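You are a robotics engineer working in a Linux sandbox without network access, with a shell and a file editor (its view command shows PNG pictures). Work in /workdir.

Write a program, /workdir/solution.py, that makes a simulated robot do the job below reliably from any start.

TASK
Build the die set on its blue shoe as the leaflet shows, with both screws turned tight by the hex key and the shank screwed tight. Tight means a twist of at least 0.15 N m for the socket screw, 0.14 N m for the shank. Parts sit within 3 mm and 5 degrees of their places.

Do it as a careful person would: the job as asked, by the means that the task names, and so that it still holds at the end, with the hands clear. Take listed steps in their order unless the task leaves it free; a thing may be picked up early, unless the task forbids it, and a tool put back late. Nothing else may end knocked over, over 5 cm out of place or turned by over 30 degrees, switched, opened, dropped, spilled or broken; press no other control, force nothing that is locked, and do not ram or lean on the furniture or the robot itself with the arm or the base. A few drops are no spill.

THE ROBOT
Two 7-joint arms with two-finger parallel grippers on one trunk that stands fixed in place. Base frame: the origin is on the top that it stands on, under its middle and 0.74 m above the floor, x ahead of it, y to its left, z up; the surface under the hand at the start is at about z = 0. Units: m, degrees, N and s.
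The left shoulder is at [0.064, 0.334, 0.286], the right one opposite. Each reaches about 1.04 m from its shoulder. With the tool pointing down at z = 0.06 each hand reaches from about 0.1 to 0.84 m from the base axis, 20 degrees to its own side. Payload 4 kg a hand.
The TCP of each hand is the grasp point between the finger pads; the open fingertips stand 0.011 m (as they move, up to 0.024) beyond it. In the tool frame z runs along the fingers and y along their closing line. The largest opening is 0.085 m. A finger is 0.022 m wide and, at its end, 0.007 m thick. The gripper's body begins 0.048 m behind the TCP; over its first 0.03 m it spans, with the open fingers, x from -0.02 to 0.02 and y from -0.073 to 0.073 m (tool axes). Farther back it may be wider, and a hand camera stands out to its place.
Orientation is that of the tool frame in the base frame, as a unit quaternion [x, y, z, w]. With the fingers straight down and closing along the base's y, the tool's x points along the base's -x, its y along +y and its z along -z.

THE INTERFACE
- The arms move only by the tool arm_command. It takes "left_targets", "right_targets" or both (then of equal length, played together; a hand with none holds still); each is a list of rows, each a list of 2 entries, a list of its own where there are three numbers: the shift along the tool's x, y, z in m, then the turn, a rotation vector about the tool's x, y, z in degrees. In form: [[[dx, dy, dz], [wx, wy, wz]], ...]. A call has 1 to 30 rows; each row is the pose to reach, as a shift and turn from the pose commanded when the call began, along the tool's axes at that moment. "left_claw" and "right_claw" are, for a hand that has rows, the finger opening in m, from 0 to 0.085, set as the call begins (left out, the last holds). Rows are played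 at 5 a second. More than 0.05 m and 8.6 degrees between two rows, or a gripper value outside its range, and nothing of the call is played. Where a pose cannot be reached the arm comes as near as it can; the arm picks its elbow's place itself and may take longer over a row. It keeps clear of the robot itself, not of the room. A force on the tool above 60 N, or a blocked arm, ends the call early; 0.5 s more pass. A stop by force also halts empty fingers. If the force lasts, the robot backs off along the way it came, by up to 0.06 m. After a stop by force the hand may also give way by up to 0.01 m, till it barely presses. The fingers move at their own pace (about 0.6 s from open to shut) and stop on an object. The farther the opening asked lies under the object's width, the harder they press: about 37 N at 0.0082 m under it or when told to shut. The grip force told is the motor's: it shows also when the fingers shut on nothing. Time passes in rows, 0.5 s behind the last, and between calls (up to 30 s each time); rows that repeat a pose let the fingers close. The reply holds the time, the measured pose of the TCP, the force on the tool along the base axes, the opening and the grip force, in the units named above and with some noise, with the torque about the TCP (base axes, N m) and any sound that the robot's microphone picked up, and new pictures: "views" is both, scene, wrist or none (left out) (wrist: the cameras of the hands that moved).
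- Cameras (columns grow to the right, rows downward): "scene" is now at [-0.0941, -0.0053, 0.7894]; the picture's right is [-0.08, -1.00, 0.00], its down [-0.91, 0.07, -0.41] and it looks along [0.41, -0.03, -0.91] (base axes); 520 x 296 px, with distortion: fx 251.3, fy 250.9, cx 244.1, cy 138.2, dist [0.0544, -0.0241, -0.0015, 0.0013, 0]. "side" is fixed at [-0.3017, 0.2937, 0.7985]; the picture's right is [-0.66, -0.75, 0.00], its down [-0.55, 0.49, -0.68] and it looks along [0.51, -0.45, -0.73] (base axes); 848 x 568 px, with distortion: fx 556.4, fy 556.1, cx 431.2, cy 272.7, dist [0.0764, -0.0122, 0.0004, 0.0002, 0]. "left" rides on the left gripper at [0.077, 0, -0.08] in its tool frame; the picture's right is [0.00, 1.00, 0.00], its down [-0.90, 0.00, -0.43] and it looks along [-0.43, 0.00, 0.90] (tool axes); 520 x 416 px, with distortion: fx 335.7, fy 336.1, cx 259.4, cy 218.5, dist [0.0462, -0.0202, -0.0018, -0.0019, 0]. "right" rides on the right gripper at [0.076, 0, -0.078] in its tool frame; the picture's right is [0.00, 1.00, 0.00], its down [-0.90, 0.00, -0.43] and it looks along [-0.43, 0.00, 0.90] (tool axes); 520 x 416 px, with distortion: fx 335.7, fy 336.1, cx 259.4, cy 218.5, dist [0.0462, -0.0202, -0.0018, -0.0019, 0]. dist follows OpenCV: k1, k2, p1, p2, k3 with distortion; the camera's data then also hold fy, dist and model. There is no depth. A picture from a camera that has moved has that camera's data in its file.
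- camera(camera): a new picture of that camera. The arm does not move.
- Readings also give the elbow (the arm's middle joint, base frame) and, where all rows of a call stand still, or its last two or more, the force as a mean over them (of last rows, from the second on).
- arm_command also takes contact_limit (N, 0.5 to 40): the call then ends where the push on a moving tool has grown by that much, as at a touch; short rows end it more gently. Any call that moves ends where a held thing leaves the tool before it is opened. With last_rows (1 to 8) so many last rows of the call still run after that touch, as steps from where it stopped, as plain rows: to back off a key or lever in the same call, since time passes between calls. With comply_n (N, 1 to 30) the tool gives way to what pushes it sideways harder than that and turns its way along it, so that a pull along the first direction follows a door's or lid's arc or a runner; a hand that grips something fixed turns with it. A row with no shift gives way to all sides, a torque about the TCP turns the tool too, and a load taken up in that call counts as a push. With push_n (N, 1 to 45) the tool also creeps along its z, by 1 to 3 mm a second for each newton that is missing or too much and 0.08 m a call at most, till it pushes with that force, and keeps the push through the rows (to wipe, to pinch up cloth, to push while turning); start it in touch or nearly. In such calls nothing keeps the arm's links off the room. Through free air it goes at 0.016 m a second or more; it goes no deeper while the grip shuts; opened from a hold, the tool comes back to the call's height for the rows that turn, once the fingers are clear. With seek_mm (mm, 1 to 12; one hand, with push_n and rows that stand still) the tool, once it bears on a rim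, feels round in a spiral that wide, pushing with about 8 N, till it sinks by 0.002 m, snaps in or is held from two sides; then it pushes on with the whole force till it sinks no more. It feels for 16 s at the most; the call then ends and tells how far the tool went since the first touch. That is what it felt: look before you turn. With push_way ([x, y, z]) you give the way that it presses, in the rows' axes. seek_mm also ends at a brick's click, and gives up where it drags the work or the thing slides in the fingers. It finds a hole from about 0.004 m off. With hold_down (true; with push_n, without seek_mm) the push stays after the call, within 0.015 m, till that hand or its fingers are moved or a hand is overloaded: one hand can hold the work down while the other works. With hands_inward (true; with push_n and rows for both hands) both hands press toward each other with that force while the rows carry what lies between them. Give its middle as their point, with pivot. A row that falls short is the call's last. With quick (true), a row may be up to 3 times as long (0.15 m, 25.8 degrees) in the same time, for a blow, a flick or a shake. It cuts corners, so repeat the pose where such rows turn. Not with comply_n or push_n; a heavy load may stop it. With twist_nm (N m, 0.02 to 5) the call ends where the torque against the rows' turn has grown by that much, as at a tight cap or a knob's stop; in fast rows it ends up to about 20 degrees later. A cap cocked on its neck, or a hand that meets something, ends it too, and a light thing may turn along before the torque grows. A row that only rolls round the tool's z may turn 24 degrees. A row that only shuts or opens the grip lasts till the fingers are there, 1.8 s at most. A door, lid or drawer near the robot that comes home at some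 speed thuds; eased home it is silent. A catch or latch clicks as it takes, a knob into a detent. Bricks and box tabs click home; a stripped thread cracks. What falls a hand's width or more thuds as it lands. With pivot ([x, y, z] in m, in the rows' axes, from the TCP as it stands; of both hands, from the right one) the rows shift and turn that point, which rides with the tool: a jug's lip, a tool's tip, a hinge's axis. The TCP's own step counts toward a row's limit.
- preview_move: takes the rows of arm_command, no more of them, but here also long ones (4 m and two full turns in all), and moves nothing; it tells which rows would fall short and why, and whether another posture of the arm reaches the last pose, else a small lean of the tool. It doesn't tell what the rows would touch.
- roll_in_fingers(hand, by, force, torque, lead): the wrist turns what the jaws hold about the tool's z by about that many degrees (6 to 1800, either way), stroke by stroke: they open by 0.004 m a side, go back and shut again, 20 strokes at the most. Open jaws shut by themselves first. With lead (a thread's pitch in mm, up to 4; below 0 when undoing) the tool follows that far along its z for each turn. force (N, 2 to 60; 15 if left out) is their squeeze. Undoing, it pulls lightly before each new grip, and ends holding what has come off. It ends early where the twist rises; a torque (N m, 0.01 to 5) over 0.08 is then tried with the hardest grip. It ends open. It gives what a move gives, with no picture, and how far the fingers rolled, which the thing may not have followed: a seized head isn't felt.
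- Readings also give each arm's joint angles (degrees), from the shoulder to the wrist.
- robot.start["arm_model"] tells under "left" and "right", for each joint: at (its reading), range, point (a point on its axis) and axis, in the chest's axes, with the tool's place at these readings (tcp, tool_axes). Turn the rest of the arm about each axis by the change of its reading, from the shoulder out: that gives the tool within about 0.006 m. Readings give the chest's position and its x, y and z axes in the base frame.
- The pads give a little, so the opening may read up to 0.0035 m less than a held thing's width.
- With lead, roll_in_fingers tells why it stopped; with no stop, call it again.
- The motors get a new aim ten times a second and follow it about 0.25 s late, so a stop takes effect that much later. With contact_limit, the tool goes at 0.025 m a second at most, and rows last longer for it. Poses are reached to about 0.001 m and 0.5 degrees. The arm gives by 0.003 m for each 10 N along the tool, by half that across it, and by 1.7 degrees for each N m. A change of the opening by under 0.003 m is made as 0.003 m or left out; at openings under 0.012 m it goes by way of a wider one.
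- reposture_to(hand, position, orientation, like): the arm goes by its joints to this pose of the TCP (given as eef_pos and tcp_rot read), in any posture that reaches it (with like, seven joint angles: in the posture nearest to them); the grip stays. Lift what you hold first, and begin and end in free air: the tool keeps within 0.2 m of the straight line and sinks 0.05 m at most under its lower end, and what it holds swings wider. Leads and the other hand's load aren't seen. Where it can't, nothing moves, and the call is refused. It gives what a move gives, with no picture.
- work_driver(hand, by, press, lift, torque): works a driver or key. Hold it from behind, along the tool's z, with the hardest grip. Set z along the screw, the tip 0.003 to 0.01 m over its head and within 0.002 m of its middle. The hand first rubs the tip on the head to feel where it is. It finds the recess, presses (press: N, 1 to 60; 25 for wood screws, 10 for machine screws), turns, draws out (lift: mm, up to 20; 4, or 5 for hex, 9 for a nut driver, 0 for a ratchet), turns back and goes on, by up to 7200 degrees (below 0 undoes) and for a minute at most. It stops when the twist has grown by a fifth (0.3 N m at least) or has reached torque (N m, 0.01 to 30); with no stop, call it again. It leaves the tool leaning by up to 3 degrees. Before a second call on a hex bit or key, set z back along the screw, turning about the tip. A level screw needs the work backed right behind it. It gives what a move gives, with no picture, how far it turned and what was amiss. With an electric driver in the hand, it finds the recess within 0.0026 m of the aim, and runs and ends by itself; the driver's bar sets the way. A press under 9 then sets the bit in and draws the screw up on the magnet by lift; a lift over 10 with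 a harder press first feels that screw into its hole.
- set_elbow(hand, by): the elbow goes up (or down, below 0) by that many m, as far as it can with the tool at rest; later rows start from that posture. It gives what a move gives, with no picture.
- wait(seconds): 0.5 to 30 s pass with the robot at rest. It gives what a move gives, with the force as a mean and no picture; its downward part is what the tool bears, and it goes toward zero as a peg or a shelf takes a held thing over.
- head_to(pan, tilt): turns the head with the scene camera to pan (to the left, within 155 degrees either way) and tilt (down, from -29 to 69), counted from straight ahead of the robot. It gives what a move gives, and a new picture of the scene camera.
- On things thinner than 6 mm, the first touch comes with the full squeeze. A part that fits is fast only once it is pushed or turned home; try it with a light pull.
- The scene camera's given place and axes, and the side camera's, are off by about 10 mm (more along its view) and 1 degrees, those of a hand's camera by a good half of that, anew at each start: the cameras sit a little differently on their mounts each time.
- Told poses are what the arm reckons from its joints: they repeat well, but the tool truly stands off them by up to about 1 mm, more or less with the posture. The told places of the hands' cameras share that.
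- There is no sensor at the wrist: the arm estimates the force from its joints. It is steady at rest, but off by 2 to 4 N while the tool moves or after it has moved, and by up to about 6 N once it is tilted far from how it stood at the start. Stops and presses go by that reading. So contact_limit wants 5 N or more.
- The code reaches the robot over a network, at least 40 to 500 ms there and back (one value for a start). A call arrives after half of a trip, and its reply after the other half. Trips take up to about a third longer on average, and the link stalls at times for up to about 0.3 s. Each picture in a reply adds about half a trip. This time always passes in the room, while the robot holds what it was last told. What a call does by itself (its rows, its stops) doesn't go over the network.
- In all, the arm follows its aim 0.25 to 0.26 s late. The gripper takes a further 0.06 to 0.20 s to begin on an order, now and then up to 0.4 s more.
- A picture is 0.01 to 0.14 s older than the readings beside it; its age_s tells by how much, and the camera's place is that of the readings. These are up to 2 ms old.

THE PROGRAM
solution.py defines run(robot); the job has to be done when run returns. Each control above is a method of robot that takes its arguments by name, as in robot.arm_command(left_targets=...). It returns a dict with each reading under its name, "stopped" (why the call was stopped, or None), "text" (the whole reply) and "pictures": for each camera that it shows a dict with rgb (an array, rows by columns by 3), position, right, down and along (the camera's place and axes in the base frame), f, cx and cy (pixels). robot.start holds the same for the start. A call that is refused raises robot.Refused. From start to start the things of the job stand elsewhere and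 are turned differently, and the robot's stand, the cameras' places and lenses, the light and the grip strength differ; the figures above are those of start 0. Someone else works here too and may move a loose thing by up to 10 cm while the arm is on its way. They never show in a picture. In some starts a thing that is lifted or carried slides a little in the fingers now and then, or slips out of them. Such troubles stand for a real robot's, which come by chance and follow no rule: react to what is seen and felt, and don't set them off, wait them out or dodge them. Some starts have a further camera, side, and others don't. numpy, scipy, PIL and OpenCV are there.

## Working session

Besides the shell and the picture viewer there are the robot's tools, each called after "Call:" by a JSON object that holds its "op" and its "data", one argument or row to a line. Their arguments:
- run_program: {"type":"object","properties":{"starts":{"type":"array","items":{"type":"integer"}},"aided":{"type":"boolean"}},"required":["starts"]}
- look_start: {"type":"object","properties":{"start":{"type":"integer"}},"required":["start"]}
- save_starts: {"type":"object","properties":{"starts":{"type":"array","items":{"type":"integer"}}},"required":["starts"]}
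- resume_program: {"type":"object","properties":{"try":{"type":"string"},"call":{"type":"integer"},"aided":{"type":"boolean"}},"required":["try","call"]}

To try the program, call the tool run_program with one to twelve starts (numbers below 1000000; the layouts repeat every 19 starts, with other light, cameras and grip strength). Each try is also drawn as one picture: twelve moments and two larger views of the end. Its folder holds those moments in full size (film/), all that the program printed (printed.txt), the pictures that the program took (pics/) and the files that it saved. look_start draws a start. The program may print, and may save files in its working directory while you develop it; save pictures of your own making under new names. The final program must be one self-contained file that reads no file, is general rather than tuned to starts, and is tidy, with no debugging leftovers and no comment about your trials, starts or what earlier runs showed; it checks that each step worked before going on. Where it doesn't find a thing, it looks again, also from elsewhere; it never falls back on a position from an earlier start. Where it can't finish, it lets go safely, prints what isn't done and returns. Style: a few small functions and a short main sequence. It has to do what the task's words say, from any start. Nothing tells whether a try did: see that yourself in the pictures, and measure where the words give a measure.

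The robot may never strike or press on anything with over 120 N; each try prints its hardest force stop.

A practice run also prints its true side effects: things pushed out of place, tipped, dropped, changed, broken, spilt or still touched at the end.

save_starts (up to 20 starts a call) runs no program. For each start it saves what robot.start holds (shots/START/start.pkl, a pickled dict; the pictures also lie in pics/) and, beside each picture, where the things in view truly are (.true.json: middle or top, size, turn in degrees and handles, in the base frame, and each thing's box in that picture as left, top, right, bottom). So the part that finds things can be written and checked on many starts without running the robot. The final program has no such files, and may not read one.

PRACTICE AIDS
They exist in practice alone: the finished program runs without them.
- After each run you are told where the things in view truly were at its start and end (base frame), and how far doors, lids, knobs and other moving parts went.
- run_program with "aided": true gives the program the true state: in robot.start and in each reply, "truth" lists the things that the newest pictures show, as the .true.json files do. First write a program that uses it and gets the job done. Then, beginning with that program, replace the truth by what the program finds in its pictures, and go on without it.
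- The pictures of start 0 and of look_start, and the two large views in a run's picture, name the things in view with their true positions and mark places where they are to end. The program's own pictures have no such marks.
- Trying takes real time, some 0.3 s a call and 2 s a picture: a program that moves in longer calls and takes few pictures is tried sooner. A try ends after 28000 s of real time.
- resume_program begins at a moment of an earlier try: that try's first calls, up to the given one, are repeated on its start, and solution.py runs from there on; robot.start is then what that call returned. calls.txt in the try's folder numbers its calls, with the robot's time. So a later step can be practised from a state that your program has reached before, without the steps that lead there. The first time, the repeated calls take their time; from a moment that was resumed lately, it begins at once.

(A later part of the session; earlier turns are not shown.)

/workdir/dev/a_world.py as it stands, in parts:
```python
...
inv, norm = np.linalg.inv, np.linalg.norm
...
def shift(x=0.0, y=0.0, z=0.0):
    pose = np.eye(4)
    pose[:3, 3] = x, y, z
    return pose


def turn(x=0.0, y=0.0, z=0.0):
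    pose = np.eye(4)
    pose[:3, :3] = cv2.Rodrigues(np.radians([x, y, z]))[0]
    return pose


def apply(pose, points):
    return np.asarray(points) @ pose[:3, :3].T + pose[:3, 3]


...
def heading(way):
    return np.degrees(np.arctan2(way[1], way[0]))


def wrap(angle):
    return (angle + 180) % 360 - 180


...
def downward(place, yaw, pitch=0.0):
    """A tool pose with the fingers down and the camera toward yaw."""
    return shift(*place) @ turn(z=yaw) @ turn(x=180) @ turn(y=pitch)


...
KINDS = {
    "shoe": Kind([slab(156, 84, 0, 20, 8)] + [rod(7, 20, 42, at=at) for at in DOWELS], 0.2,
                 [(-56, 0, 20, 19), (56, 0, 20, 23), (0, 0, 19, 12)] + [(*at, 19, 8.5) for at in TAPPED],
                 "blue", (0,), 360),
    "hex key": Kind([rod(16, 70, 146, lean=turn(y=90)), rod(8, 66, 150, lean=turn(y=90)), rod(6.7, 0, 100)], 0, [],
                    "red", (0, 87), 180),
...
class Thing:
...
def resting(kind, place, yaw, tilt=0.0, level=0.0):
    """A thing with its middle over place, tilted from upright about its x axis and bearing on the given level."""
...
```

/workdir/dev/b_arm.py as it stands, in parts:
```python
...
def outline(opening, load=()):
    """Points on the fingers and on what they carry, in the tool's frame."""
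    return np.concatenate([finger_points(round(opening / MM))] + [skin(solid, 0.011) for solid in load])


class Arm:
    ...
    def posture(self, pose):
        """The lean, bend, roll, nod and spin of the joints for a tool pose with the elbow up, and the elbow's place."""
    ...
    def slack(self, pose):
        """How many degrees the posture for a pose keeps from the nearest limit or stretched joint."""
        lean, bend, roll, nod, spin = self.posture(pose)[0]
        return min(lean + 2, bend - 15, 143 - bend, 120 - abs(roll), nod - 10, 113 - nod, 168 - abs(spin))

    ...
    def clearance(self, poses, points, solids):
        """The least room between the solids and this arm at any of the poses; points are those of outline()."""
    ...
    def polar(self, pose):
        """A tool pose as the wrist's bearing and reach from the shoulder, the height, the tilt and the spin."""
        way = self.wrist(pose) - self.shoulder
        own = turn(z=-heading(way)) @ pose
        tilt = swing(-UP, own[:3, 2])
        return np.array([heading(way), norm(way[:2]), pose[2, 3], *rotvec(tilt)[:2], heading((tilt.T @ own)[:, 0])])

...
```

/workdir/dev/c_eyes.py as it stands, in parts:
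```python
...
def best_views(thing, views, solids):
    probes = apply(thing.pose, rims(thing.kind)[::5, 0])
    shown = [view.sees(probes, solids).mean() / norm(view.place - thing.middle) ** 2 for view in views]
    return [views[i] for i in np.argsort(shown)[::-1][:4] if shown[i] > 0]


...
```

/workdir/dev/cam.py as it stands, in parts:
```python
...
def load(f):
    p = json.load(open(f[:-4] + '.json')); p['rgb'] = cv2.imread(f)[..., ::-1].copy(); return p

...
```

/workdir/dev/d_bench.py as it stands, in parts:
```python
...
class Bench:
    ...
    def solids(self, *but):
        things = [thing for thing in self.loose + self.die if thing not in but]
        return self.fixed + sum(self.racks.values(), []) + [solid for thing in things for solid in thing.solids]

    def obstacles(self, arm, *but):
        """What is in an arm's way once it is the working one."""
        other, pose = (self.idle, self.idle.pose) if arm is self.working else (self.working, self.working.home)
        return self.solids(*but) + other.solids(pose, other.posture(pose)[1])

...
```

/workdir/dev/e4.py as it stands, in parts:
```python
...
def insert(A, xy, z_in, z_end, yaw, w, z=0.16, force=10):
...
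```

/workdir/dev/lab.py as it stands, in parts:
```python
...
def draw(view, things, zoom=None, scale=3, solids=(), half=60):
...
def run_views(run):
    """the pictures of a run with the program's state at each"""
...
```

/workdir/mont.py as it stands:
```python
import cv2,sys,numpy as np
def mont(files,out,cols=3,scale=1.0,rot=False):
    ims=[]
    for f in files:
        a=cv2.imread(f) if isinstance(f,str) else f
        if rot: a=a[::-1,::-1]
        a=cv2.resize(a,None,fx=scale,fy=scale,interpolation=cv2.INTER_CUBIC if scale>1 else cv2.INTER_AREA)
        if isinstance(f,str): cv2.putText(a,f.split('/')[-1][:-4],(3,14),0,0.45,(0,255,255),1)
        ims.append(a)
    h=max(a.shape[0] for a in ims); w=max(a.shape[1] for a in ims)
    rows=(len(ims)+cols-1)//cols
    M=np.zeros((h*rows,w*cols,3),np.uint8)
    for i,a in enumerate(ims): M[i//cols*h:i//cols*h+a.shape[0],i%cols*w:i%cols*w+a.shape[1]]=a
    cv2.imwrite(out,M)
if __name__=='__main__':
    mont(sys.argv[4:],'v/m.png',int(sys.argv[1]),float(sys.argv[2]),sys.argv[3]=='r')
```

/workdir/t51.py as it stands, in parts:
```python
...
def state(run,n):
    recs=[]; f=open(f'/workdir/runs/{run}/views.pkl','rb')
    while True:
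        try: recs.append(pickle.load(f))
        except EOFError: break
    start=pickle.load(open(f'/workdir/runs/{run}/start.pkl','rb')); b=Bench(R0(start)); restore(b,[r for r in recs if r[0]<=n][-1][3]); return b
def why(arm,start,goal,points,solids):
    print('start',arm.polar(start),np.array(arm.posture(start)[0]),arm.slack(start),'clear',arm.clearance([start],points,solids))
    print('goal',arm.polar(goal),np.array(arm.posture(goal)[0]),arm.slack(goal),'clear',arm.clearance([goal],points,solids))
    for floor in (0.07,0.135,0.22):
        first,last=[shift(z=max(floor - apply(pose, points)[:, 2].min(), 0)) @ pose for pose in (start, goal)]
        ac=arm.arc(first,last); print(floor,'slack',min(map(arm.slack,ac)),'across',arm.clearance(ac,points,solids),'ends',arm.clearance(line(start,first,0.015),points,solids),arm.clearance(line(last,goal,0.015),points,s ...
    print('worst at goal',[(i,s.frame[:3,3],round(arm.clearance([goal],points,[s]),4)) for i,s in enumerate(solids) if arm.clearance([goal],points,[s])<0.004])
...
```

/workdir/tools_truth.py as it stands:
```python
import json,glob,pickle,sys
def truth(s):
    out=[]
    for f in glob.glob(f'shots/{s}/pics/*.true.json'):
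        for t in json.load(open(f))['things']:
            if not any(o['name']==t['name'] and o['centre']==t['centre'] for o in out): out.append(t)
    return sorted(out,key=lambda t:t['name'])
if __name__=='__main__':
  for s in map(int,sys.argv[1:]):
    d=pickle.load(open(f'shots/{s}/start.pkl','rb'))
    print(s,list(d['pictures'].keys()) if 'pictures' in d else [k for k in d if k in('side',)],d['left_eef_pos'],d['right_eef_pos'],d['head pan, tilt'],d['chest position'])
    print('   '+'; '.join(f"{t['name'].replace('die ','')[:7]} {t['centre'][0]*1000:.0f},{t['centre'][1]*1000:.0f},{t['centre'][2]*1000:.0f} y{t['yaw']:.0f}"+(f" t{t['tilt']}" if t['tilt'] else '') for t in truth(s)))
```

```bash
cd /workdir; cat > t52.py <<'E'
from t51 import *
b=state('021_start58',170); a=b.working; print(a.name,a.pose[:3,3],a.elbow,a.posture(a.pose)[1])
th=min(b.loose,key=lambda t:norm(t.middle-a.pose[:3,3])) if False else None
b0=state('021_start58',162); print(b0.working.load.kind)
pose=shift(-0.006,-0.006,0)@a.pose
s=resting('screw',apply(b.die[0].pose,[-0.1881,0.1047,0]),0,86)
pts=outline(0.013)
goal=downward((0.23,0.05,0.12),-100,56)
why(a,pose,goal,pts,b.obstacles(a))
S=b.obstacles(a); print([(i,s.frame[:3,3],round(a.clearance([pose],pts,[s]),4)) for i,s in enumerate(S) if a.clearance([pose],pts,[s])<0.02])
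for z in (0,0.02,0.04,0.07,0.1): p=shift(z=z)@pose; print(z,a.clearance([p],pts,S),a.slack(p),np.array(a.posture(p)[0]))
b=state('021_start46',195); A=b.fixed[-1]; lf=[t for t in pickle.load(open('runs/021_start46/start.pkl','rb'))['truth'] if t['name']=='leaflet'][0]
print((A.frame[:3,3]-lf['centre'])@turn(z=lf['yaw'])[:3,:3],wrap(heading(A.frame[:,0])-lf['yaw']))
for run in sorted(glob.glob('runs/021*')):
    st=pickle.load(open(run+'/state_die_block.pkl','rb')); lf=[t for t in pickle.load(open(run+'/start.pkl','rb'))['truth'] if t['name']=='leaflet']
    f=st['fixed'][-1][0]
    if lf: print(run,(f[:3,3]-lf[0]['centre'])@turn(z=lf[0]['yaw'])[:3,:3],wrap(heading(f[:,0])-lf[0]['yaw']))
E
python3 t52.py
```

```text
left [0.419 0.065 0.073] [0.22  0.084 0.587] [0.23  0.09  0.587]
screw
start [-55.71    0.491   0.073  26.929  13.18  -64.417] [44.425 96.934 32.21  57.358 42.26 ] 46.0655194473909 clear 0.01522053140099687
goal [ -7.251   0.216   0.12  -55.936   2.686 -92.749] [  41.474  149.957  -94.959   56.222 -166.222] -6.957179312855203 clear 0.04927821932496861
0.07 slack -8.702275905261217 across 0.03747560935737963 ends 0.013048150809487694 0.04927821932496861
0.135 slack -11.394085745070441 across 0.05140389014480126 ends 0.013049839134942759 0.04927821932496861
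0.22 slack -0.3284898047293723 across 0.059608692711021226 ends 0.013068454231002807 0.04927821932496861
worst at goal []
[(54, array([ 0.396, -0.146,  0.357]), np.float64(0.0152)), (55, array([ 0.394, -0.14 ,  0.384]), np.float64(0.0152))]
0 0.01522053140099687 46.0655194473909 [44.425 96.934 32.21  57.358 42.26 ]
0.02 0.012924917128156577 44.32396004428346 [42.324 96.368 31.349 59.626 43.908]
0.04 0.014868581157599037 42.311053973405514 [40.311 95.627 30.558 61.987 45.53 ]
0.07 0.018605363932333682 39.47299711458394 [37.473 94.193 29.507 65.686 47.912]
0.1 0.025101417405958157 36.87277014423056 [34.873 92.371 28.622 69.552 50.234]
[-0.059 -0.028 -0.001] -0.3795918367347042
runs/021_start31 [ 0.    -0.029 -0.001] 0.12244897959180889
runs/021_start34 [-0.001 -0.022 -0.001] 4.420408163265279
runs/021_start44 [-0.008  0.037 -0.001] -0.11428571428572809
runs/021_start45 [-0.001 -0.011 -0.001] -1.3346938775510466
runs/021_start46 [-0.059 -0.028 -0.001] -0.3795918367347042
runs/021_start47 [ 0.    -0.029 -0.001] 0.13469387755100115
runs/021_start48 [-0.011 -0.029 -0.001] -0.29387755102041524
runs/021_start49 [-0.001 -0.029 -0.001] 0.37142857142856656
runs/021_start51 [ 0.008 -0.007 -0.001] 1.4653061224489647
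runs/021_start52 [-0.001 -0.029 -0.001] 0.10204081632650741
runs/021_start58 [-0.002 -0.029 -0.001] -0.4448979591836917
runs/021_start59 [ 0.001 -0.028 -0.001] 0.16326530612244028
```

```bash
cd /workdir; cat > t53.py <<'E'
import sys; sys.path.insert(0,'dev')
from lab import *
ims=[]
for run in ('021_start44','021_start51','021_start46'):
    A=run_views(run); k=[i for i,v in enumerate(A) if v.caller=='take'][0]; V=[v for v in A[:k] if v.cam!='scene'][:24]; b=A[k].bench
    f=b.fixed[-1].frame; L=Thing('leaflet',f@inv(KINDS['leaflet'].solids[0].frame))
    S=[v for v in A[:k] if v.cam=='scene'][-1]
    for v in [S]+best_views(L,V,[])[:3]: ims.append(cv2.resize(draw(v,[L],scale=3),(480,384),interpolation=cv2.INTER_AREA))
cv2.imwrite('v/a.png',np.vstack([np.hstack(ims[i:i+4]) for i in (0,4,8)]))
E
python3 t53.py
```

```text
(no output)
```

View /workdir/v/a.png

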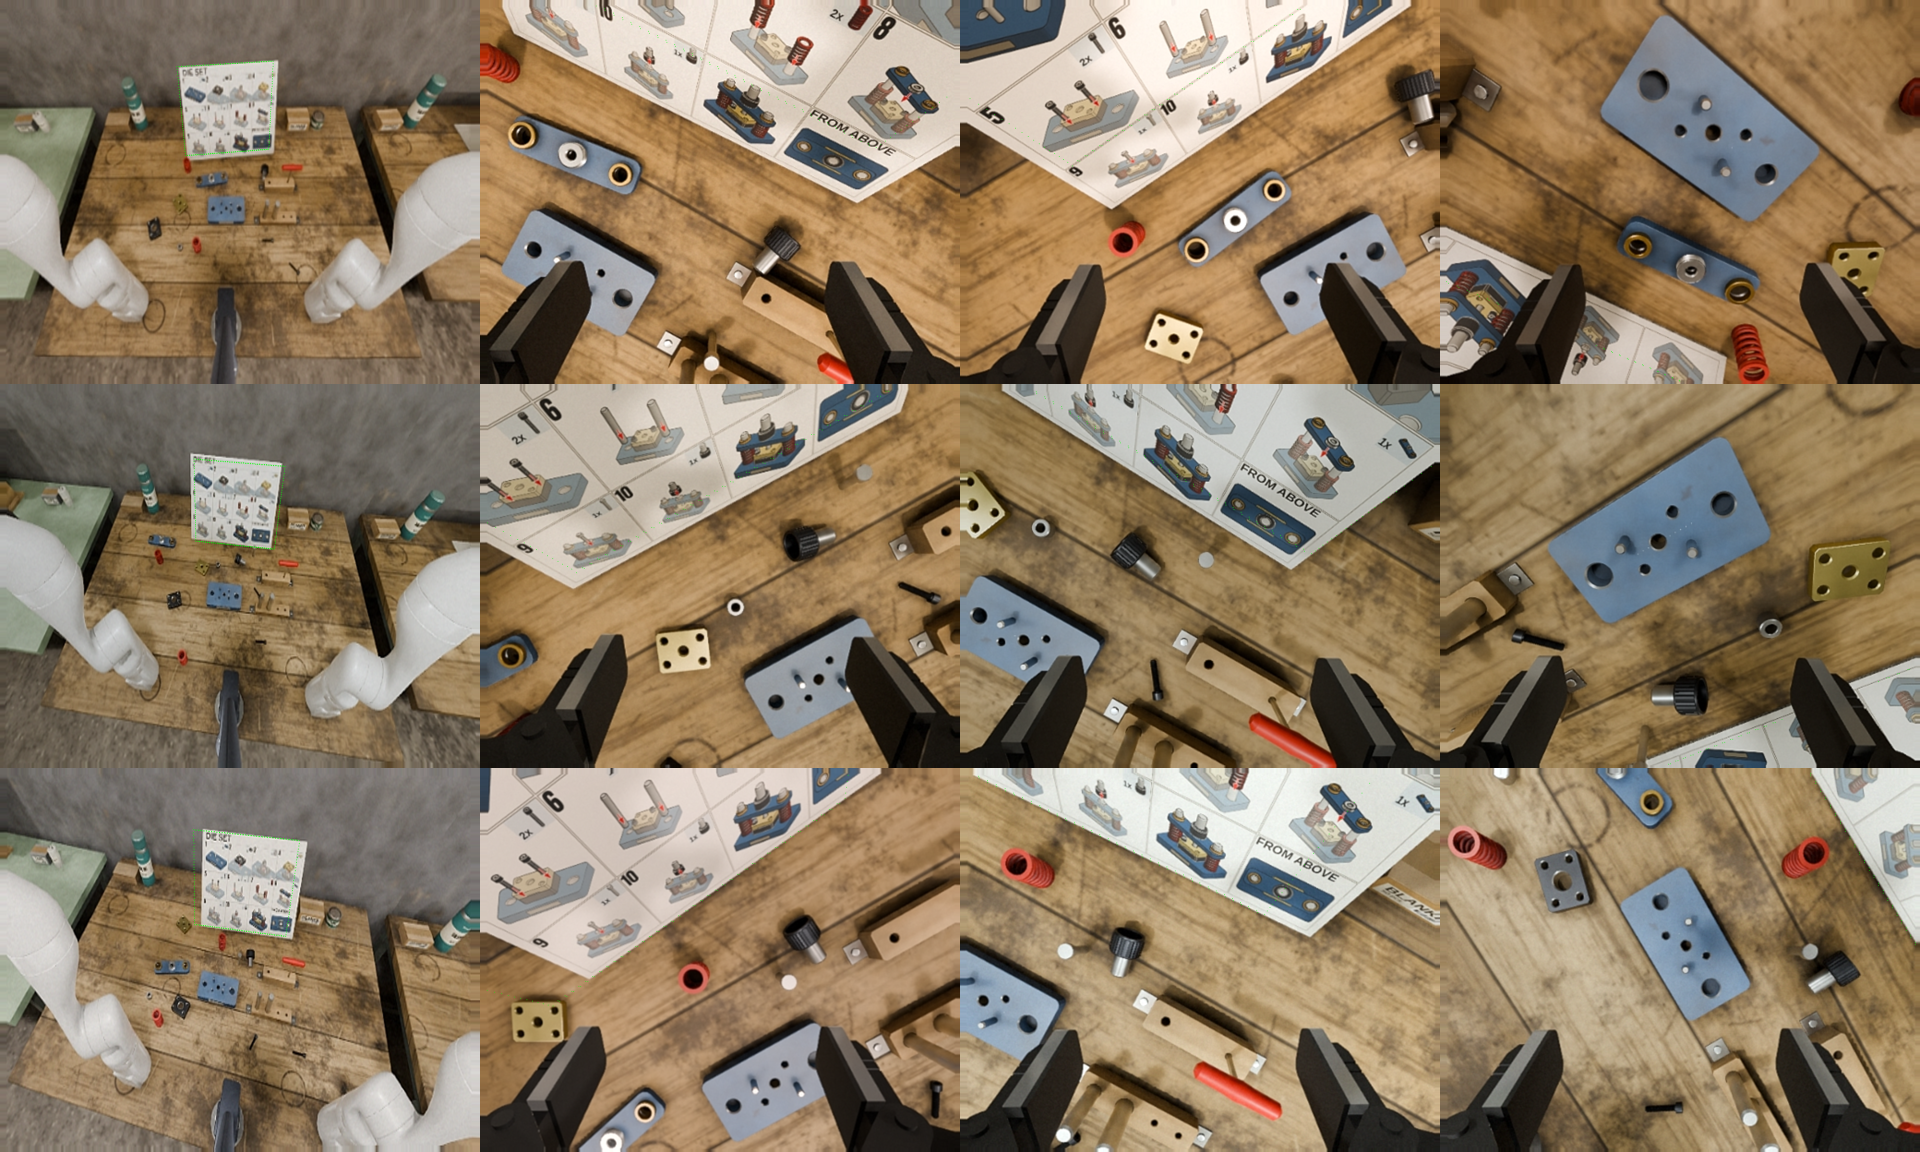

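```bash
cd /workdir; cat > t54.py <<'E'
from t51 import *
st=pickle.load(open('runs/021_start31/start.pkl','rb')); print(st['arm_model']['left']['range'])
for n in (1170,1180):
    b=state('021_start31',n); a=b.working; print(a.name,a.polar(a.pose),np.array(a.posture(a.pose)[0]),a.elbow,a.posture(a.pose)[1],a.polar(a.home))
E
python3 t54.py; tail -14 runs/021_start31/calls.txt | cut -c1-250; sed -n '300,322p' runs/021_start31/log.txt | cut -c1-200; sed -n '247,256p' runs/021_start34/log.txt | cut -c1-250; cat dev/fake.py
```

```text
[[-175.0, 175.0], [-126.0, 126.0], [-175.0, 175.0], [2.0, 145.0], [-175.0, 175.0], [-117.0, 117.0], [-175.0, 175.0]]
left [-58.501   0.505   0.186   0.      0.     -1.5  ] [32.477 85.016  0.    62.507  1.5  ] [0.139 0.111 0.637] [0.178 0.137 0.641] [70.223  0.38   0.319 -0.281  0.198 -0.173]
left [-58.468   0.507   0.181   0.071   0.146 159.752] [  33.082   84.945    0.08    62.119 -159.79 ] [0.125 0.097 0.63 ] [0.18  0.134 0.638] [70.223  0.38   0.319 -0.281  0.198 -0.173]
1170 2032.0 s arm_command
1171 2034.3 s arm_command
1172 2035.5 s arm_command
1173 2037.0 s arm_command
1174 2100.7 s roll_in_fingers
1175 2122.7 s roll_in_fingers
1176 2124.2 s arm_command
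1177 2124.5 s preview_move
1178 2126.1 s arm_command
1179 2127.4 s set_elbow
1180 2127.6 s camera
1181 2129.1 s arm_command
1182 2130.2 s arm_command
1183 2130.5 s preview_move
[1052 1854s] preview: right hand would fall short: row 15 (row 15: the arm would meet the robot's body; short by 0.006 m and 6.0 degrees; another posture of the arm reaches the last pose)
[1053 1854s] preview: right hand would fall short: row 16 (row 16: the arm would meet the robot's body; short by 0.005 m and 3.0 degrees; another posture of the arm reaches the last pose)
[1059 1864s]   grip err [-0.4 -0.6  0.6] tilt 106 fits [32.7 33.2]  
[1060 1869s]   arm_comm r contact=7 z=27.6 F=[-2.5 -2.3  1.7] w=19.9 load [-203.7  115.3   24.2] tilt 106.1 stopped in row 16 (right hand): the force on the tool changed by as much as was asked; the c
[1123 1942s] stock: missing [] 18 views 8s shoe [ 323.4 -100.9]; hex key [ 409.5 -370.6]; shank [436.3  76.3] L
[1124 1942s]  choose shank 0.2s left w 20 bother 0 pitch -30 spin -39 -> pitch 76 spin -92
[1129 1956s]   shows take shank edge [35.  33.6] moved [-1.7  0.1] -0.9 err [-0.9 -0.2  0.8] tilt 105
[1131 1960s]   arm_comm l contact=9 z=26.7 F=[-0.4  2.   2. ] w=31.1  
[1132 1962s]   arm_comm l left_cl=0.0 z=27.2 F=[-0.7  2.1  2.1] w=19.3  
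[1138 1980s]   grip err [-1.1  1.1 -0.2] tilt 1 fits [26.1 26.2]  
[1139 1984s]   arm_comm l contact=7 z=47.7 F=[1.3 2.3 4.1] w=19.3 load [-298.1  114.6    0.7] tilt 0.2 
[1143 1988s]  choose shank 0.2s left w 20 bother 0 pitch 0 spin 4 -> pitch -0 spin 3
[1148 1998s]   shows take shank edge [32.9 33.3] moved [ 0.8 -2. ] 0.0 err [0.1 0.5 0. ] tilt 0
[1150 2002s]   arm_comm l contact=9 z=53.1 F=[-0.8  2.  -1.2] w=28.8  
[1151 2003s]   arm_comm l left_cl=0.0 z=53.3 F=[-0.7  1.8 -1. ] w=19.9  
[1156 2012s]   grip err [ 0.3  0.8 -0.1] tilt 0 fits [30.4 30.3]  
[1156 2012s]   shows line_up shoe edge [27.7 27.7] moved [-0.2  0.6] -0.1 err [-0.1  0.3 -0. ] tilt 0 yaw 0.2
[1158 2017s]   arm_comm l contact=8 z=140.9 F=[1.  0.6 3.9] w=19.6 load [ 0.2  0.3 87.6] tilt 0.0 
[1165 2025s]   shows sits shank edge [29.9 30.1] moved [ 0.9 -0.7] 0.0 err [ 0.6 -0.6 -0. ] tilt 0
[1165 2025s] == screwing the shank tight
[1169 2029s]   shows reach_over shoe edge [29.  28.7] moved [0.3 0.1] 0.0 err [ 0. -0. -0.] tilt 0 yaw 0.2
[1171 2034s]   arm_comm l contact=9 z=141.2 F=[-0.1  1.4 -0.2] w=28.8  
[1172 2036s]   arm_comm l left_cl=0.0 z=141.3 F=[0.4 2.2 0. ] w=19.6  
[864 1418s]   grip err [-1.  -0.2  1.3] tilt 2 yaw 0.4 fits [17.2 16.5] CORRECTED foot [ 0.1 -0.3 -0.2] [ 0.2 -0.2 -0.1] -> err [-1.2  0.1  1.4] tilt 2 yaw 0.4 tip [ -3.7 -39.  112.6] lean 20.1
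[867 1428s]   idle at left [ 69.7 381.1 320.6   0.3   0.1   0.1] slack 12
[873 1438s]   arm_comm r contact=8 z=142.9 F=[ 1.1  1.9 -2.6] w=15.5 load [265.3 108.3  23.7] tilt 0.3 stopped in row 6 (right hand): the force on the tool changed by as much as was asked; the commanded pose now lies on the row's line, as far along a
[874 1440s]   arm_comm r contact=12 z=141.1 F=[ 1.1  2.4 -3.5] w=15.5 load [265.5 108.7  21.9] tilt 0.2 stopped in row 4 (right hand): the force on the tool changed by as much as was asked; the commanded pose now lies on the row's line, as far along 
[876 1442s] TROUBLE the right arm did not get there
[877 1443s]   arm_comm r right_c=0.0 z=185.5 F=[-1.7  1.   0.3] w=16.1 load [266.4 106.9  66.3] tilt 0.5 
[882 1455s]   idle at left [  -3.2  496.2  184.   -57.9   29.4 -116.6] slack 20
[886 1459s]   shows line_up shoe edge [30.4 29.9] moved [0.2 0.5] 0.0 err [-0.8 -0.8 -0. ] tilt 0 yaw 0.1
[887 1459s]   grip err [-3.3 -1.4  8.8] tilt 3 yaw 0.1 fits [15.4 11.2] CORRECTED foot [-2.6  3.9  2.4] [-2.4 -2.4 -1. ] -> err [-1.2 -1.   7.6] tilt 3 yaw 0.0 tip [ -6.3 -35.1 115.1] lean 18.4
[893 1469s]   shows line_up shoe edge [31.7 31.4] moved [-0.2 -0.2] 0.0 err [-1.  -0.6 -0. ] tilt 0 yaw 0.1
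"""kinematic stand-in for the robot, to catch programming errors offline"""
import pickle, numpy as np, copy, sys
from scipy.spatial.transform import Rotation as Rot
sys.path.insert(0,'/workdir')
import tools_truth, os
class Fake:
    class Refused(Exception): pass
    def __init__(s, n):
        s.start=pickle.load(open(f'/workdir/shots/{n}/start.pkl','rb'))
        cwd=os.getcwd(); os.chdir('/workdir'); s.start['truth']=tools_truth.truth(n); os.chdir(cwd)
        s.r=copy.copy(s.start); s.r['stopped']=None; s.n=0; s.elbow=None
    def arm_command(s, **k):
        for h in ('left','right'):
            if f'{h}_targets' in k:
                rows=np.array(k[f'{h}_targets']); s.n+=len(rows)
                p=np.vstack([np.zeros((1,3)),rows[:,0]]); R=Rot.from_rotvec(np.vstack([np.zeros((1,3)),rows[:,1]]),degrees=True)
                assert np.linalg.norm(np.diff(p,axis=0),axis=1).max()<=0.05, np.linalg.norm(np.diff(p,axis=0),axis=1)
                assert np.degrees((R[:-1].inv()*R[1:]).magnitude()).max()<=8.6
                R0=Rot.from_quat(s.r[f'{h}_tcp_rot'])
                s.r[f'{h}_eef_pos']=np.array(s.r[f'{h}_eef_pos'])+R0.apply(rows[-1,0]); s.r[f'{h}_tcp_rot']=(R0*R[-1]).as_quat()
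                if f'{h}_claw' in k: s.r[f'{h}_grip_width']=k[f'{h}_claw']
                if s.elbow: s.r[f'{h}_elbow']=s.elbow(h,s.r)
        return dict(s.r)
    def set_elbow(s, **k): return dict(s.r)
    def preview_move(s, **k): return {'text':'ok'}
    def reposture_to(s, **k): return dict(s.r)
    def camera(s, camera): return {'pictures':s.start['pictures']}
```

```bash
cd /workdir; cat klog.py; python3 klog.py 021_start34 021_start31 | cut -c1-170
```

```text
import sys,re
for run in sys.argv[1:]:
    on=False; out=[]
    for l in open(f'runs/{run}/log.txt'):
        if '== tightening' in l: on=True
        elif '==' in l and on: break
        if not on: continue
        if ' grip ' in l and 'tip' in l:
            e=re.findall(r'err \[(.*?)\] tilt (\d+)',l); f=re.search(r'fits \[(.*?)\]',l)[1].split(); t=re.search(r'tip \[(.*?)\] lean ([\d.]+)',l)
            out.append(f"\n  f{float(f[0]):.0f}/{float(f[1]):.0f} tip {','.join(t[1].split())} l{t[2]}"+(f" e {','.join(e[-1][0].split())} t{e[-1][1]}" if e else ''))
        m=re.search(r'push_n=\d+ z=.*load \[(.*?)\]',l)
        if m: out.append(f" on {m[1].split()[2]}")
        m=re.search(r'twist_n.*T=([-\d.]+) w=([\d.]+) load \[(.*?)\]',l)
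        if m: out.append(f" -> {m[3].split()[2]} T{m[1]} w{m[2]}"+(' STOP' if 'torque grew' in l else ''))
        m=re.search(r'contact=(\d+).*load \[(.*?)\]',l)
        if m: out.append(f" feel{m[1]} {m[2].split()[2]}")
        if 'TROUBLE' in l or 'idle at' in l or 'choose' in l: out.append(' | '+l.strip()[:90])
    print(run,''.join(out))
021_start34  | [329 468s]  choose hex key 0.3s right w 16 bother 0 pitch 0 spin -83 -> pitch 0 spin 3 | [342 492s]   idle at left [  -3.6  497.4  184.1  -58.2   29.1 -116
  f22/17 tip 0.2,-10.3,110.7 l5.5 e -1.4,-0.4,0.8 t5
  f22/22 tip -0.4,-10.7,110.6 l5.7 e -0.8,-0.8,0.5 t0 on 63.2 -> 58.7 T-0.01 w16.4
  f22/22 tip -0.8,-12.3,110. l6.6 e -0.9,-0.4,0.2 t1
  f21/21 tip -0.5,-12.8,110.3 l6.8 e -1.3,-0.7,0.7 t0
  f25/25 tip -1.2,-13.5,110.4 l7.2 e 0.1,-0.5,0.3 t0 | [383 561s]   idle at left [ 70.  381.1 319.6   0.    0.   -0.2] slack 12 feel8 17.2 feel7 5.8 | [392 575s]  choose 
  f21/21 tip 2.,-0.5,112. l0.7 e -1.9,-1.7,0.6 t1
  f22/21 tip 1.3,-0.5,112. l0.4 e -1.6,-1.4,0.1 t1 on 62.9 -> 57.4 T0.03 w16.4
  f23/23 tip 0.7,-1.8,111.4 l1.0 e -1.,-0.8,0.5 t1 on 59.3 -> 57.3 T-0.15 w16.4
  f22/22 tip 0.5,-3.,111.4 l1.6 e -1.3,-0.1,-0.2 t1 on 59. -> 56. T-0.01 w16.4
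  f23/24 tip -0.1,-4.5,111.3 l2.4 e -0.3,-0.7,0.1 t1 on 59. -> 55.4 T0.01 w16.4
  f22/23 tip -0.5,-5.2,110.9 l2.8 e -1.,-1.,0.2 t0 on 60.4 -> 58.7 T-0.02 w16.4
  f22/22 tip 0.1,-6.,111. l3.2 e -1.,-0.9,1.1 t0 on 58.2 -> 57.9 T-0.03 w16.4
  f22/22 tip 0.3,-6.3,111. l3.4 e -0.6,-0.8,0.6 t0 on 58.3 -> 53.2 T-0.14 w16.4
  f21/21 tip 0.7,-7.1,110.6 l3.8 e -1.3,-0.5,1.1 t1 on 56.9 -> 52.6 T0.01 w16.4
  f22/23 tip 0.5,-7.4,110.3 l4.0 e -0.7,-0.5,0.2 t0 on 58.7 -> 52.6 T-0.07 w16.4 STOP
  f22/18 tip 0.7,-16.7,108.4 l9.0 e -0.9,-0.7,1.1 t5
  f20/20 tip 0.8,-17.5,108.6 l9.4 e -1.5,-0.2,0.6 t1
  f24/24 tip 0.1,-17.9,108.5 l9.6 e -0.2,-1.,1.2 t0 | [539 853s]   idle at left [ 70.  380.3 320.9  -0.1  -0.1  -0.1] slack 12 feel8 16.7 feel7 5.9 | [550 869s]  choose h
  f22/22 tip 0.,-0.8,112.2 l0.5 e -1.,-0.7,0.3 t0 on 58.9 -> 53.1 T-0.07 w16.7 STOP
  f26/26 tip 0.1,-1.1,111.6 l0.7 e -0.1,-1.1,0.8 t0 on 63.3 -> 62.7 T-0.06 w16.4
  f26/26 tip 0.3,-1.1,111.4 l0.7 e -0.5,-1.,1.1 t0 on 62.8 -> 61.9 T-0.01 w16.4
  f26/26 tip 0.5,-1.1,111.2 l0.7 e -1.1,-0.8,1.1 t0 on 62. -> 61.2 T-0.04 w16.4
  f26/26 tip 0.3,-0.8,111.4 l0.5 e -0.4,-1.,0.3 t0 on 61.1 -> 56.4 T0.00 w16.4
  f26/19 tip 1.3,-6.6,111.2 l3.5 e -0.2,-0.5,0.8 t3
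  f25/25 tip 0.9,-7.4,110.9 l3.9 e -1.4,-0.3,0.4 t0 on 57.7 -> 55.3 T-0.06 w16.4
  f25/26 tip 0.9,-7.8,110.5 l4.1 e -0.8,-0.5,0.9 t0 on 58.3 -> 54.8 T-0.04 w16.4
  f26/26 tip 0.3,-8.9,110.4 l4.7 e -0.5,-0.3,0.9 t0 on 60.8 -> 54.4 T-0.01 w16.4
  f25/25 tip 0.3,-10.,110.3 l5.3 e -1.1,-1.,0.8 t1 on 57.3 -> 53.6 T-0.01 w16.4
  f26/26 tip 0.9,-11.1,109.8 l5.9 e -0.6,-0.6,0.2 t1 on 59. -> 53.2 T0.02 w16.4
  f25/25 tip 1.,-11.6,109.8 l6.2 e -0.4,-0.8,0.9 t0
  f24/19 tip 0.1,-19.7,109. l10.5 e -0.6,-0.9,0.6 t4
  f24/24 tip 0.1,-20.,108.7 l10.7 e -0.8,-0.9,0.4 t0 | [709 1168s]   idle at left [ 70.  379.6 319.4  -0.1  -0.1  -0.2] slack 12 feel8 17. feel7 5.7 | [720 1184s]  choose
  f26/26 tip 0.7,0.4,111.6 l0.2 e -0.8,-1.,0.5 t0 on 57.6 -> 52.9 T0.38 w16.4
  f26/24 tip 0.,-3.8,111.5 l2.1 e -0.7,-0.8,0.9 t2
  f25/25 tip -2.3,-4.5,111.3 l2.8 e 1.5,2.8,0.8 t5
  f26/20 tip 0.3,-13.5,110. l7.2 e -1.4,-0.9,1.4 t5
  f27/27 tip -0.3,-13.2,110.3 l7.0 e -0.7,-0.4,0.5 t0
  f25/25 tip -0.3,-13.9,110.2 l7.4 e -0.1,-0.7,0.7 t1 | [783 1287s]   idle at left [ 69.8 381.6 319.2   0.1   0.2   0.4] slack 12 feel8 34.2 | [794 1309s]   idle at left 
  f25/20 tip -0.5,-23.1,108.2 l12.4 e -0.5,-1.,0.7 t5
  f24/24 tip -0.8,-23.9,108. l12.8 e -1.2,-0.5,0.5 t1 | [809 1332s]   idle at left [ 69.9 380.4 319.8  -0.2  -0.   -0.1] slack 12 feel8 39.3 | [819 1351s]   idle at left 
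  f24/12 tip -0.5,-29.4,112. l15.2 e -0.2,-0.8,0.4 t4
  f25/25 tip -0.5,-30.9,111.3 l16.1 e -0.6,-1.,0.4 t1 | [833 1373s]   idle at left [ 70.1 379.9 320.8  -0.4  -0.3  -0.3] slack 12 feel8 36. | [845 1396s]   idle at left [
  f20/13 tip -2.7,-36.5,113.1 l18.7 e -0.4,-0.6,-0.2 t5
  f17/17 tip -3.8,-38.7,112.8 l19.9 e -1.3,-0.8,1.1 t3
  f17/16 tip -3.7,-39.,112.6 l20.1 e -1.2,0.1,1.4 t2 | [867 1428s]   idle at left [ 69.7 381.1 320.6   0.3   0.1   0.1] slack 12 feel8 23.7 feel12 21.9 | [876 1442s] TROU
  f15/11 tip -6.3,-35.1,115.1 l18.4 e -1.2,-1.,7.6 t3
  f18/13 tip -3.2,-38.8,118.2 l19.3 e -2.8,0.5,4.1 t6
  f17/17 tip -4.,-39.3,117.9 l19.6 e -3.,0.1,4.5 t4 | [904 1489s]   idle at left [ 70.2 378.6 319.2  -0.3  -0.4  -0. ] slack 12 feel8 38.1 | [916 1511s]   idle at left [ 
  f16/14 tip -3.9,-39.1,118.9 l19.4 e -3.8,0.1,5.6 t4 | [924 1525s]   idle at left [ 69.9 381.2 319.8  -0.1   0.1  -0.1] slack 12 feel8 32.4 feel12 32. | [935 1546s]   id
  f17/16 tip -3.7,-38.5,119.9 l18.9 e -3.9,0.6,5. t4 | [943 1560s]   idle at left [ 70.  379.1 319.8  -0.1  -0.3   0. ] slack 12 feel8 39.3 | [953 1580s]   idle at left [
  f16/16 tip -3.6,-38.3,120.2 l18.9 e -2.7,0.9,5.1 t5 | [961 1593s]   idle at left [ 70.  382.  320.4  -0.3   0.    0. ] slack 12 feel8 32. feel12 31.7 | [969 1605s] TROU
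  f26/26 tip -0.2,-0.1,112.2 l0.2 e -0.6,0.,0.4 t0 on 58.5 -> 55.8 T-0.03 w16.4
  f26/22 tip -3.4,-4.6,110.8 l3.1 e -0.8,-0.,0.2 t3
  f25/25 tip -3.1,-5.4,110.8 l3.4 e -0.9,-0.6,0.7 t0 on 59.2 -> 52.7 T-0.11 w16.4 STOP
  f26/27 tip -3.7,-5.,110.8 l3.3 e -0.5,-1.2,0.4 t0 on 59.7 -> 52.7 T-0.05 w16.4 STOP
  f25/26 tip -4.1,-5.6,111. l3.7 e -0.4,-0.5,0.2 t0 | [1096 1780s]   idle at left [ 69.8 380.6 319.8   0.1  -0.1   0. ] slack 12 feel8 17.6 feel7 5.7
021_start31  | [328 553s]  choose hex key 0.2s right w 16 bother 0 pitch 0 spin -83 -> pitch 0 spin 3 | [342 581s]   idle at left [  -3.5  497.4  184.8  -58.1   29.3 -116
  f28/28 tip 0.4,-1.1,113.2 l0.6 e 0.2,0.5,-0.3 t0 on 58.8 -> 57.7 T0.13 w16.5
  f27/28 tip 0.4,-1.5,112.8 l0.8 e -0.7,0.6,-0.1 t0 on 58.2 -> 57.3 T0.11 w16.5
  f29/29 tip -0.3,-1.9,112.8 l1.1 e 0.1,-0.2,-0.3 t0 on 60.9 -> 56.2 T0.14 w16.5
  f29/29 tip -0.9,-2.7,112.7 l1.6 e -0.2,0.6,-0. t1 on 56.6 -> 55.4 T0.13 w16.5
  f28/28 tip -1.5,-2.7,112.7 l1.7 e -0.2,0.4,-0.8 t1 on 59. -> 54.3 T0.22 w16.5
  f29/29 tip -2.,-2.5,112.2 l1.9 e -0.4,0.8,-0.8 t1 on 58.2 -> 53.6 T0.13 w16.5
  f28/28 tip -2.2,-2.8,112. l2.1 e 0.2,0.8,-0.1 t0 on 53.9 -> 53. T0.24 w16.5
  f28/26 tip -2.2,-7.3,111.3 l4.2 e -0.1,0.2,-0.3 t3
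  f28/28 tip -2.2,-7.7,111.3 l4.4 e -0.7,-0.5,0. t0 on 56.3 -> 52.2 T0.21 w16.5
  f28/23 tip -2.5,-15.4,109.9 l8.4 e 0.1,0.3,-0.2 t4
  f28/28 tip -2.5,-15.4,109.9 l8.4 e 0.6,0.4,0. t1
  f31/31 tip -2.,-16.,109.8 l8.7 e -0.4,0.3,-0.3 t0 | [468 856s]   idle at left [ 70.  380.5 319.4  -0.1   0.2   0. ] slack 12 feel8 17.3 feel7 5.2 | [479 874s]  choose h
  f29/29 tip 1.1,0.8,112.3 l0.4 e -0.1,0.2,-0.3 t1 on 51.9 -> 51.1 T0.45 w16.5
  f28/28 tip 0.5,0.8,112.5 l0.6 e 0.7,1.1,-0.7 t1 on 50.8 -> 50.8 T0.19 w16.8 STOP
  f28/28 tip 1.,0.4,112.2 l0.4 e -0.7,0.8,-0. t0 on 54.9 -> 51. T0.19 w16.8 STOP
  f32/32 tip 1.1,-0.5,111.6 l0.4 e -0.8,-0.4,-0.2 t0 on 62.7 -> 62. T0.25 w16.5
  f33/24 tip 1.2,-5.9,110.7 l3.2 e -0.4,-0.1,0.2 t3
  f32/32 tip 0.5,-6.,111.1 l3.2 e 0.1,0.4,0.2 t0 on 61.8 -> 60.9 T0.19 w16.5
  f31/32 tip 0.5,-6.3,110.7 l3.4 e -0.2,-0.2,-0.3 t0 on 60.9 -> 60.4 T0.23 w16.5
  f32/32 tip 0.6,-7.4,110.6 l4.0 e -0.3,0.3,-0.5 t1 on 60. -> 59.3 T0.22 w16.5
  f31/31 tip 0.8,-8.8,110.5 l4.7 e -0.9,0.2,-0.1 t1 on 59.1 -> 58.4 T0.25 w16.5
  f30/31 tip 0.1,-8.8,110.3 l4.7 e 0.3,0.3,-0.2 t0 on 58. -> 53.9 T0.15 w16.5
  f31/31 tip -0.4,-10.5,110. l5.6 e -0.1,0.2,0.4 t1
  f31/31 tip -0.3,-11.3,109.8 l6.1 e -0.8,0.1,-0. t0
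  f31/32 tip -0.1,-11.7,110. l6.3 e -0.1,0.7,-0.2 t0 | [626 1173s]   idle at left [ 70.3 381.9 318.   -0.3   0.5  -0.3] slack 12 feel8 17.2 feel7 5.2 | [638 1192s]  choos
  f31/31 tip 3.4,-1.5,112. l1.5 e -0.4,0.1,0.1 t2
  f31/31 tip 3.9,-1.5,112.1 l1.7 e -1.,0.6,-0.4 t1 on 54. -> 53.1 T0.11 w16.5
  f31/31 tip 4.4,-1.5,111.8 l1.8 e -1.2,0.5,0.1 t0 on 56.9 -> 52.3 T0.34 w16.5
  f31/31 tip 4.4,-1.5,111.6 l1.8 e -1.3,0.1,-0.1 t0 on 52.6 -> 51.4 T0.24 w16.8 STOP
  f31/32 tip 4.1,-1.1,111.6 l1.7 e 0.,0.6,-0.1 t0 on 51.7 -> 51.6 T0.20 w16.8 STOP
  f33/33 tip 3.4,-1.9,111.9 l1.7 e 0.2,0.4,-0.3 t1 | [711 1341s]   idle at left [ 70.  381.5 319.5  -0.1   0.2   0. ] slack 12 feel8 17.3 feel7 5.1
```

```bash
cd /workdir; python3 klog.py 021_start47 021_start45 | cut -c1-130; grep -n "shoe edge" runs/021_start47/log.txt | awk '{print}' | sed -E 's/.*\[([0-9]+) [0-9]+s\].*moved (\[[^]]*\] [-0-9.]+).*/\1 \2/' | awk '{v=$NF; if (v>1||v<-1) print}'; grep -h "roll_in" runs/021_start*/log.txt | cut -c1-220
```

```text
021_start47  | [248 350s]  choose hex key 0.1s right w 16 bother 0 pitch 0 spin 88 -> pitch 0 spin -9 | [261 375s]   idle at left 
  f27/27 tip 0.8,-0.4,112.7 l0.2 e -1.3,-0.5,0. t0 on 62.6 -> 61.9 T0.07 w16.4
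  f27/27 tip 1.2,-0.4,112.8 l0.3 e -0.5,-0.4,0.5 t0 on 58. -> 56.9 T-0.05 w16.4
  f26/24 tip 1.4,5.4,111.9 l2.9 e -0.7,0.1,0.1 t4
  f26/27 tip 3.,6.3,111.9 l3.5 e -2.4,-4.,-1.1 t5
  f27/24 tip 1.1,14.9,110.5 l8.0 e -0.5,0.1,-0.4 t5
  f28/28 tip 1.1,15.2,110.2 l8.2 e -1.1,-0.3,0.5 t0
  f35/35 tip 0.4,15.3,110.7 l8.1 e -0.5,0.4,-0.4 t0 | [321 482s]   idle at left [ 69.9 381.2 320.5   0.   -0.2   0.3] slack 12 fee
  f27/28 tip -0.5,0.5,112.3 l0.5 e -0.7,-0.3,0.6 t0 on 56.9 -> 56.1 T0.11 w16.4
  f28/28 tip -0.3,-0.3,112.2 l0.5 e -1.,0.3,-0. t0 on 59.7 -> 55.1 T0.02 w16.4
  f28/28 tip 0.4,0.9,111.8 l0.5 e -0.7,-0.1,-0.1 t1 on 55.5 -> 54.4 T0.02 w16.4
  f28/28 tip 0.6,0.9,111.4 l0.5 e -1.4,-0.4,-0.1 t1 on 58.4 -> 54. T0.04 w16.4
  f29/29 tip 0.5,2.1,111.4 l1.1 e -0.6,-0.3,0.1 t1 on 55. -> 53.1 T-0.08 w16.4
  f27/27 tip 2.5,2.6,111.2 l1.6 e -1.6,-3.4,-0.2 t4
  f27/24 tip 1.,10.3,110.7 l5.5 e -0.8,-0.2,0.2 t4
  f29/28 tip 0.8,10.3,110.7 l5.5 e -0.5,0.3,0.2 t0 on 52.8 -> 51.9 T-0.05 w16.4
  f29/29 tip 0.7,11.,110.5 l5.9 e -0.5,0.2,-0.2 t1 on 53.6 -> 51.1 T0.08 w16.4 STOP
  f28/25 tip 0.7,18.7,108.8 l10.0 e -1.1,0.3,-0.5 t4
  f28/28 tip 1.2,18.6,109. l9.9 e -1.4,-0.1,-0.5 t0
  f36/36 tip -0.1,19.4,108.9 l10.4 e -0.,0.3,-0.3 t1 | [462 752s]   idle at left [ 69.8 380.9 319.9   0.1  -0.1   0.4] slack 12 fe
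  f28/28 tip -0.2,-0.4,112.3 l0.3 e -0.7,-0.4,-0.3 t0 on 51.6 -> 51.5 T-0.06 w16.8 STOP
  f30/30 tip 0.7,-1.2,112.3 l0.7 e -1.6,0.2,-0.3 t0 on 63.9 -> 58.1 T-0.04 w16.4
  f30/31 tip 0.7,-1.6,111.9 l0.9 e -0.4,-0.6,0. t0 on 58.5 -> 57.8 T0.11 w16.4 STOP
  f31/31 tip 0.7,-1.2,111.9 l0.7 e -0.7,0.2,-0.1 t0 on 57.8 -> 56.7 T-0.07 w16.4
  f31/31 tip 1.,-1.2,111.9 l0.8 e -0.9,-0.1,-0.1 t0 on 57.2 -> 56. T-0.08 w16.4
  f32/19 tip 0.9,-24.6,108.9 l13.2 e -1.1,-0.4,0.1 t13
  f31/31 tip 1.3,-25.,109. l13.4 e -0.8,0.,-0.4 t0
  f34/34 tip 0.2,-24.6,109.2 l13.1 e -0.3,-0.2,0.1 t0 | [564 937s]   idle at left [ 70.  379.6 319.9  -0.   -0.3   0.2] slack 12 f
  f31/31 tip 2.2,0.,111.9 l0.3 e -1.1,-0.4,0.1 t0
  f31/31 tip 2.1,0.,112.1 l0.1 e -0.8,-0.3,-0.8 t1 on 55.7 -> 54.6 T-0.07 w16.4
  f30/31 tip 2.,0.,111.9 l0.3 e -0.9,-0.6,0.1 t0 on 58.7 -> 54.1 T0.02 w16.4
  f31/31 tip 3.1,0.5,111.7 l0.7 e -1.3,-0.4,-0.2 t0 on 54.2 -> 53.1 T-0.14 w16.4
  f30/30 tip 5.1,2.8,111.2 l2.1 e -1.8,-2.1,-0.7 t4
  f32/24 tip 3.3,7.3,111. l4.0 e -0.6,-0.3,-0.7 t3
  f30/30 tip 2.9,7.7,110.8 l4.1 e -0.9,0.2,-0.5 t0 on 53.4 -> 52.6 T0.08 w16.4
  f30/30 tip 3.5,7.7,110.8 l4.2 e -0.9,-0.8,-0.1 t0 on 56.2 -> 51.5 T0.10 w16.4
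  f30/31 tip 3.9,9.6,110.4 l5.3 e -0.5,-0.5,0.3 t1
  f30/30 tip 4.3,9.3,110.7 l5.1 e -0.9,-0.1,-0.8 t0 on 51.7 -> 51.1 T0.19 w16.4 STOP
  f30/30 tip 4.,10.4,110.4 l5.6 e -1.7,-0.1,-0.2 t1 on 56. -> 52.4 T-0.02 w16.4 STOP
  f33/34 tip 2.6,12.4,110. l6.6 e 0.4,0.2,-0. t1
  f34/34 tip 2.7,12.8,109.9 l6.9 e -0.4,-0.1,-0.1 t0 | [709 1199s]   idle at left [ 69.9 378.8 320.8   0.1  -0.3   0.4] slack 12 f
021_start45  | [223 404s]  choose hex key 0.2s right w 16 bother 0 pitch 0 spin -83 -> pitch 0 spin 3 | [236 434s]   idle at left 
  f25/26 tip 0.2,-0.4,112.5 l0.2 e 0.2,0.6,-0.1 t1 on 62.5 -> 57.9 T-0.13 w16.4
  f25/25 tip 0.2,-0.8,112.2 l0.4 e 0.1,-0.6,-0.1 t0 on 58.1 -> 57.3 T-0.11 w16.4
  f26/26 tip 0.3,-0.7,111.8 l0.4 e 0.6,0.,0.8 t0 on 61.1 -> 56.9 T0.00 w16.4
  f26/26 tip 0.3,-1.1,111.7 l0.6 e 0.1,-0.3,0.2 t0 on 56.9 -> 55.9 T-0.21 w16.4
  f26/26 tip -0.1,-1.1,111.7 l0.7 e 0.5,0.5,0.5 t0 on 56.1 -> 55.1 T-0.17 w16.4
  f26/26 tip -0.1,-1.5,111.7 l0.9 e 0.,-0.5,0.3 t0 on 58.9 -> 54.2 T-0.09 w16.4
  f26/26 tip -0.3,-0.4,111.7 l0.4 e 0.1,0.3,0.6 t0 on 54.2 -> 53.1 T-0.09 w16.4
  f26/26 tip -0.6,0.,111.5 l0.5 e -0.1,0.6,0.6 t0 on 53.7 -> 52.7 T-0.08 w16.4
  f26/26 tip -0.6,0.,111.5 l0.5 e 0.8,0.4,0.1 t0 on 52.6 -> 51.8 T0.05 w16.4
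  f25/26 tip -0.4,-0.4,111.5 l0.6 e -0.,0.3,0.3 t0 on 56.5 -> 53.2 T-0.02 w16.8 STOP
  f26/26 tip -1.,-0.4,111.5 l0.7 e 0.7,0.1,-0.2 t0 on 55.2 -> 51.9 T-0.10 w16.8 STOP
  f30/30 tip -0.2,-0.7,111.3 l0.7 e -0.,0.1,-0.1 t1 on 63.2 -> 58.5 T-0.03 w16.4
  f28/29 tip 0.8,-1.5,111.1 l0.8 e -1.4,0.3,0.4 t0 on 58.7 -> 57.4 T-0.03 w16.4
  f30/30 tip 1.4,-1.5,110.9 l0.8 e -0.6,-0.5,0.1 t0 on 61.2 -> 56.9 T-0.03 w16.4
  f29/29 tip 1.5,-1.5,111.1 l0.8 e -1.3,0.1,-0.5 t0 on 56.6 -> 55.8 T-0.08 w16.4
  f29/30 tip 2.1,-1.5,110.9 l1.1 e -0.5,0.5,0.5 t0 on 60.5 -> 59.2 T-0.04 w16.4
  f30/30 tip 2.7,-1.5,110.7 l1.2 e -0.2,-0.2,0.2 t0 on 59.1 -> 58.1 T-0.02 w16.4
  f30/30 tip 2.7,-0.4,110.5 l0.9 e -0.4,0.1,0.2 t1 on 58.1 -> 53.6 T0.02 w16.4
  f30/30 tip 2.3,0.,110.3 l0.9 e -0.5,0.4,0.2 t0 on 53.8 -> 52.8 T-0.07 w16.4
  f29/30 tip 2.7,0.1,110.1 l1.0 e -0.8,0.,0.3 t0 on 53.2 -> 51.7 T-0.15 w16.4
  f30/30 tip 2.9,1.3,109.7 l1.4 e -0.8,0.,0.8 t1 on 55.1 -> 51.7 T-0.18 w16.8 STOP
  f27/28 tip 2.9,0.9,109.7 l1.3 e -0.2,0.7,-0.2 t0 on 52.9 -> 52.3 T0.06 w16.8 STOP
  f29/29 tip 2.4,1.3,109.7 l1.2 e 0.7,0.2,0.7 t0 | [503 1067s]   idle at left [ 70.3 379.8 320.5  -0.4  -0.1  -0.3] slack 12 feel8
688 [ 0.7 -3.7] -8.2
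699 [ 1.5 -2.2] -10.5
[1174 2101s]   roll_in_ l by=1440 force=20 torque=0.3 lead=2 z=136.4 F=[ 0.5  2.2 -1.4] w=29.7  fingers rolled: 1030.0 | strokes: 6
[1175 2123s]   roll_in_ l by=1440 force=20 torque=0.3 lead=2 z=135.8 F=[1.2 1.2 0.4] w=29.7  fingers rolled: 61.0 | strokes: 3 | stopped: the twist at the wrist rose to the torque asked for
[1616 2472s]   roll_in_ l by=1440 force=20 torque=0.3 lead=2 z=134.9 F=[-0.6 -1.5 -0.4] w=29.5  fingers rolled: 920.0 | strokes: 6
[1617 2508s]   roll_in_ l by=1440 force=20 torque=0.3 lead=2 z=134.4 F=[-0.6  0.   0. ] w=29.5  fingers rolled: 201.0 | strokes: 4 | stopped: the twist at the wrist rose to the torque asked for
[758 1556s]   roll_in_ l by=1440 force=20 torque=0.3 lead=2 z=138.5 F=[-0.3  0.1  1.1] w=30.8  fingers rolled: 920.0 | strokes: 6
[759 1582s]   roll_in_ l by=1440 force=20 torque=0.3 lead=2 z=137.2 F=[-0.9  1.  -0.1] w=30.0  fingers rolled: 150.0 | strokes: 3 | stopped: the twist at the wrist rose to the torque asked for
[914 1556s]   roll_in_ l by=1440 force=20 torque=0.3 lead=2 z=138.6 F=[ 0.8 -1.3  2.6] w=30.8  fingers rolled: 940.0 | strokes: 6
[915 1581s]   roll_in_ l by=1440 force=20 torque=0.3 lead=2 z=138.2 F=[ 1.7 -0.5 -1.1] w=30.8  fingers rolled: 143.0 | strokes: 3 | stopped: the twist at the wrist rose to the torque asked for
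```

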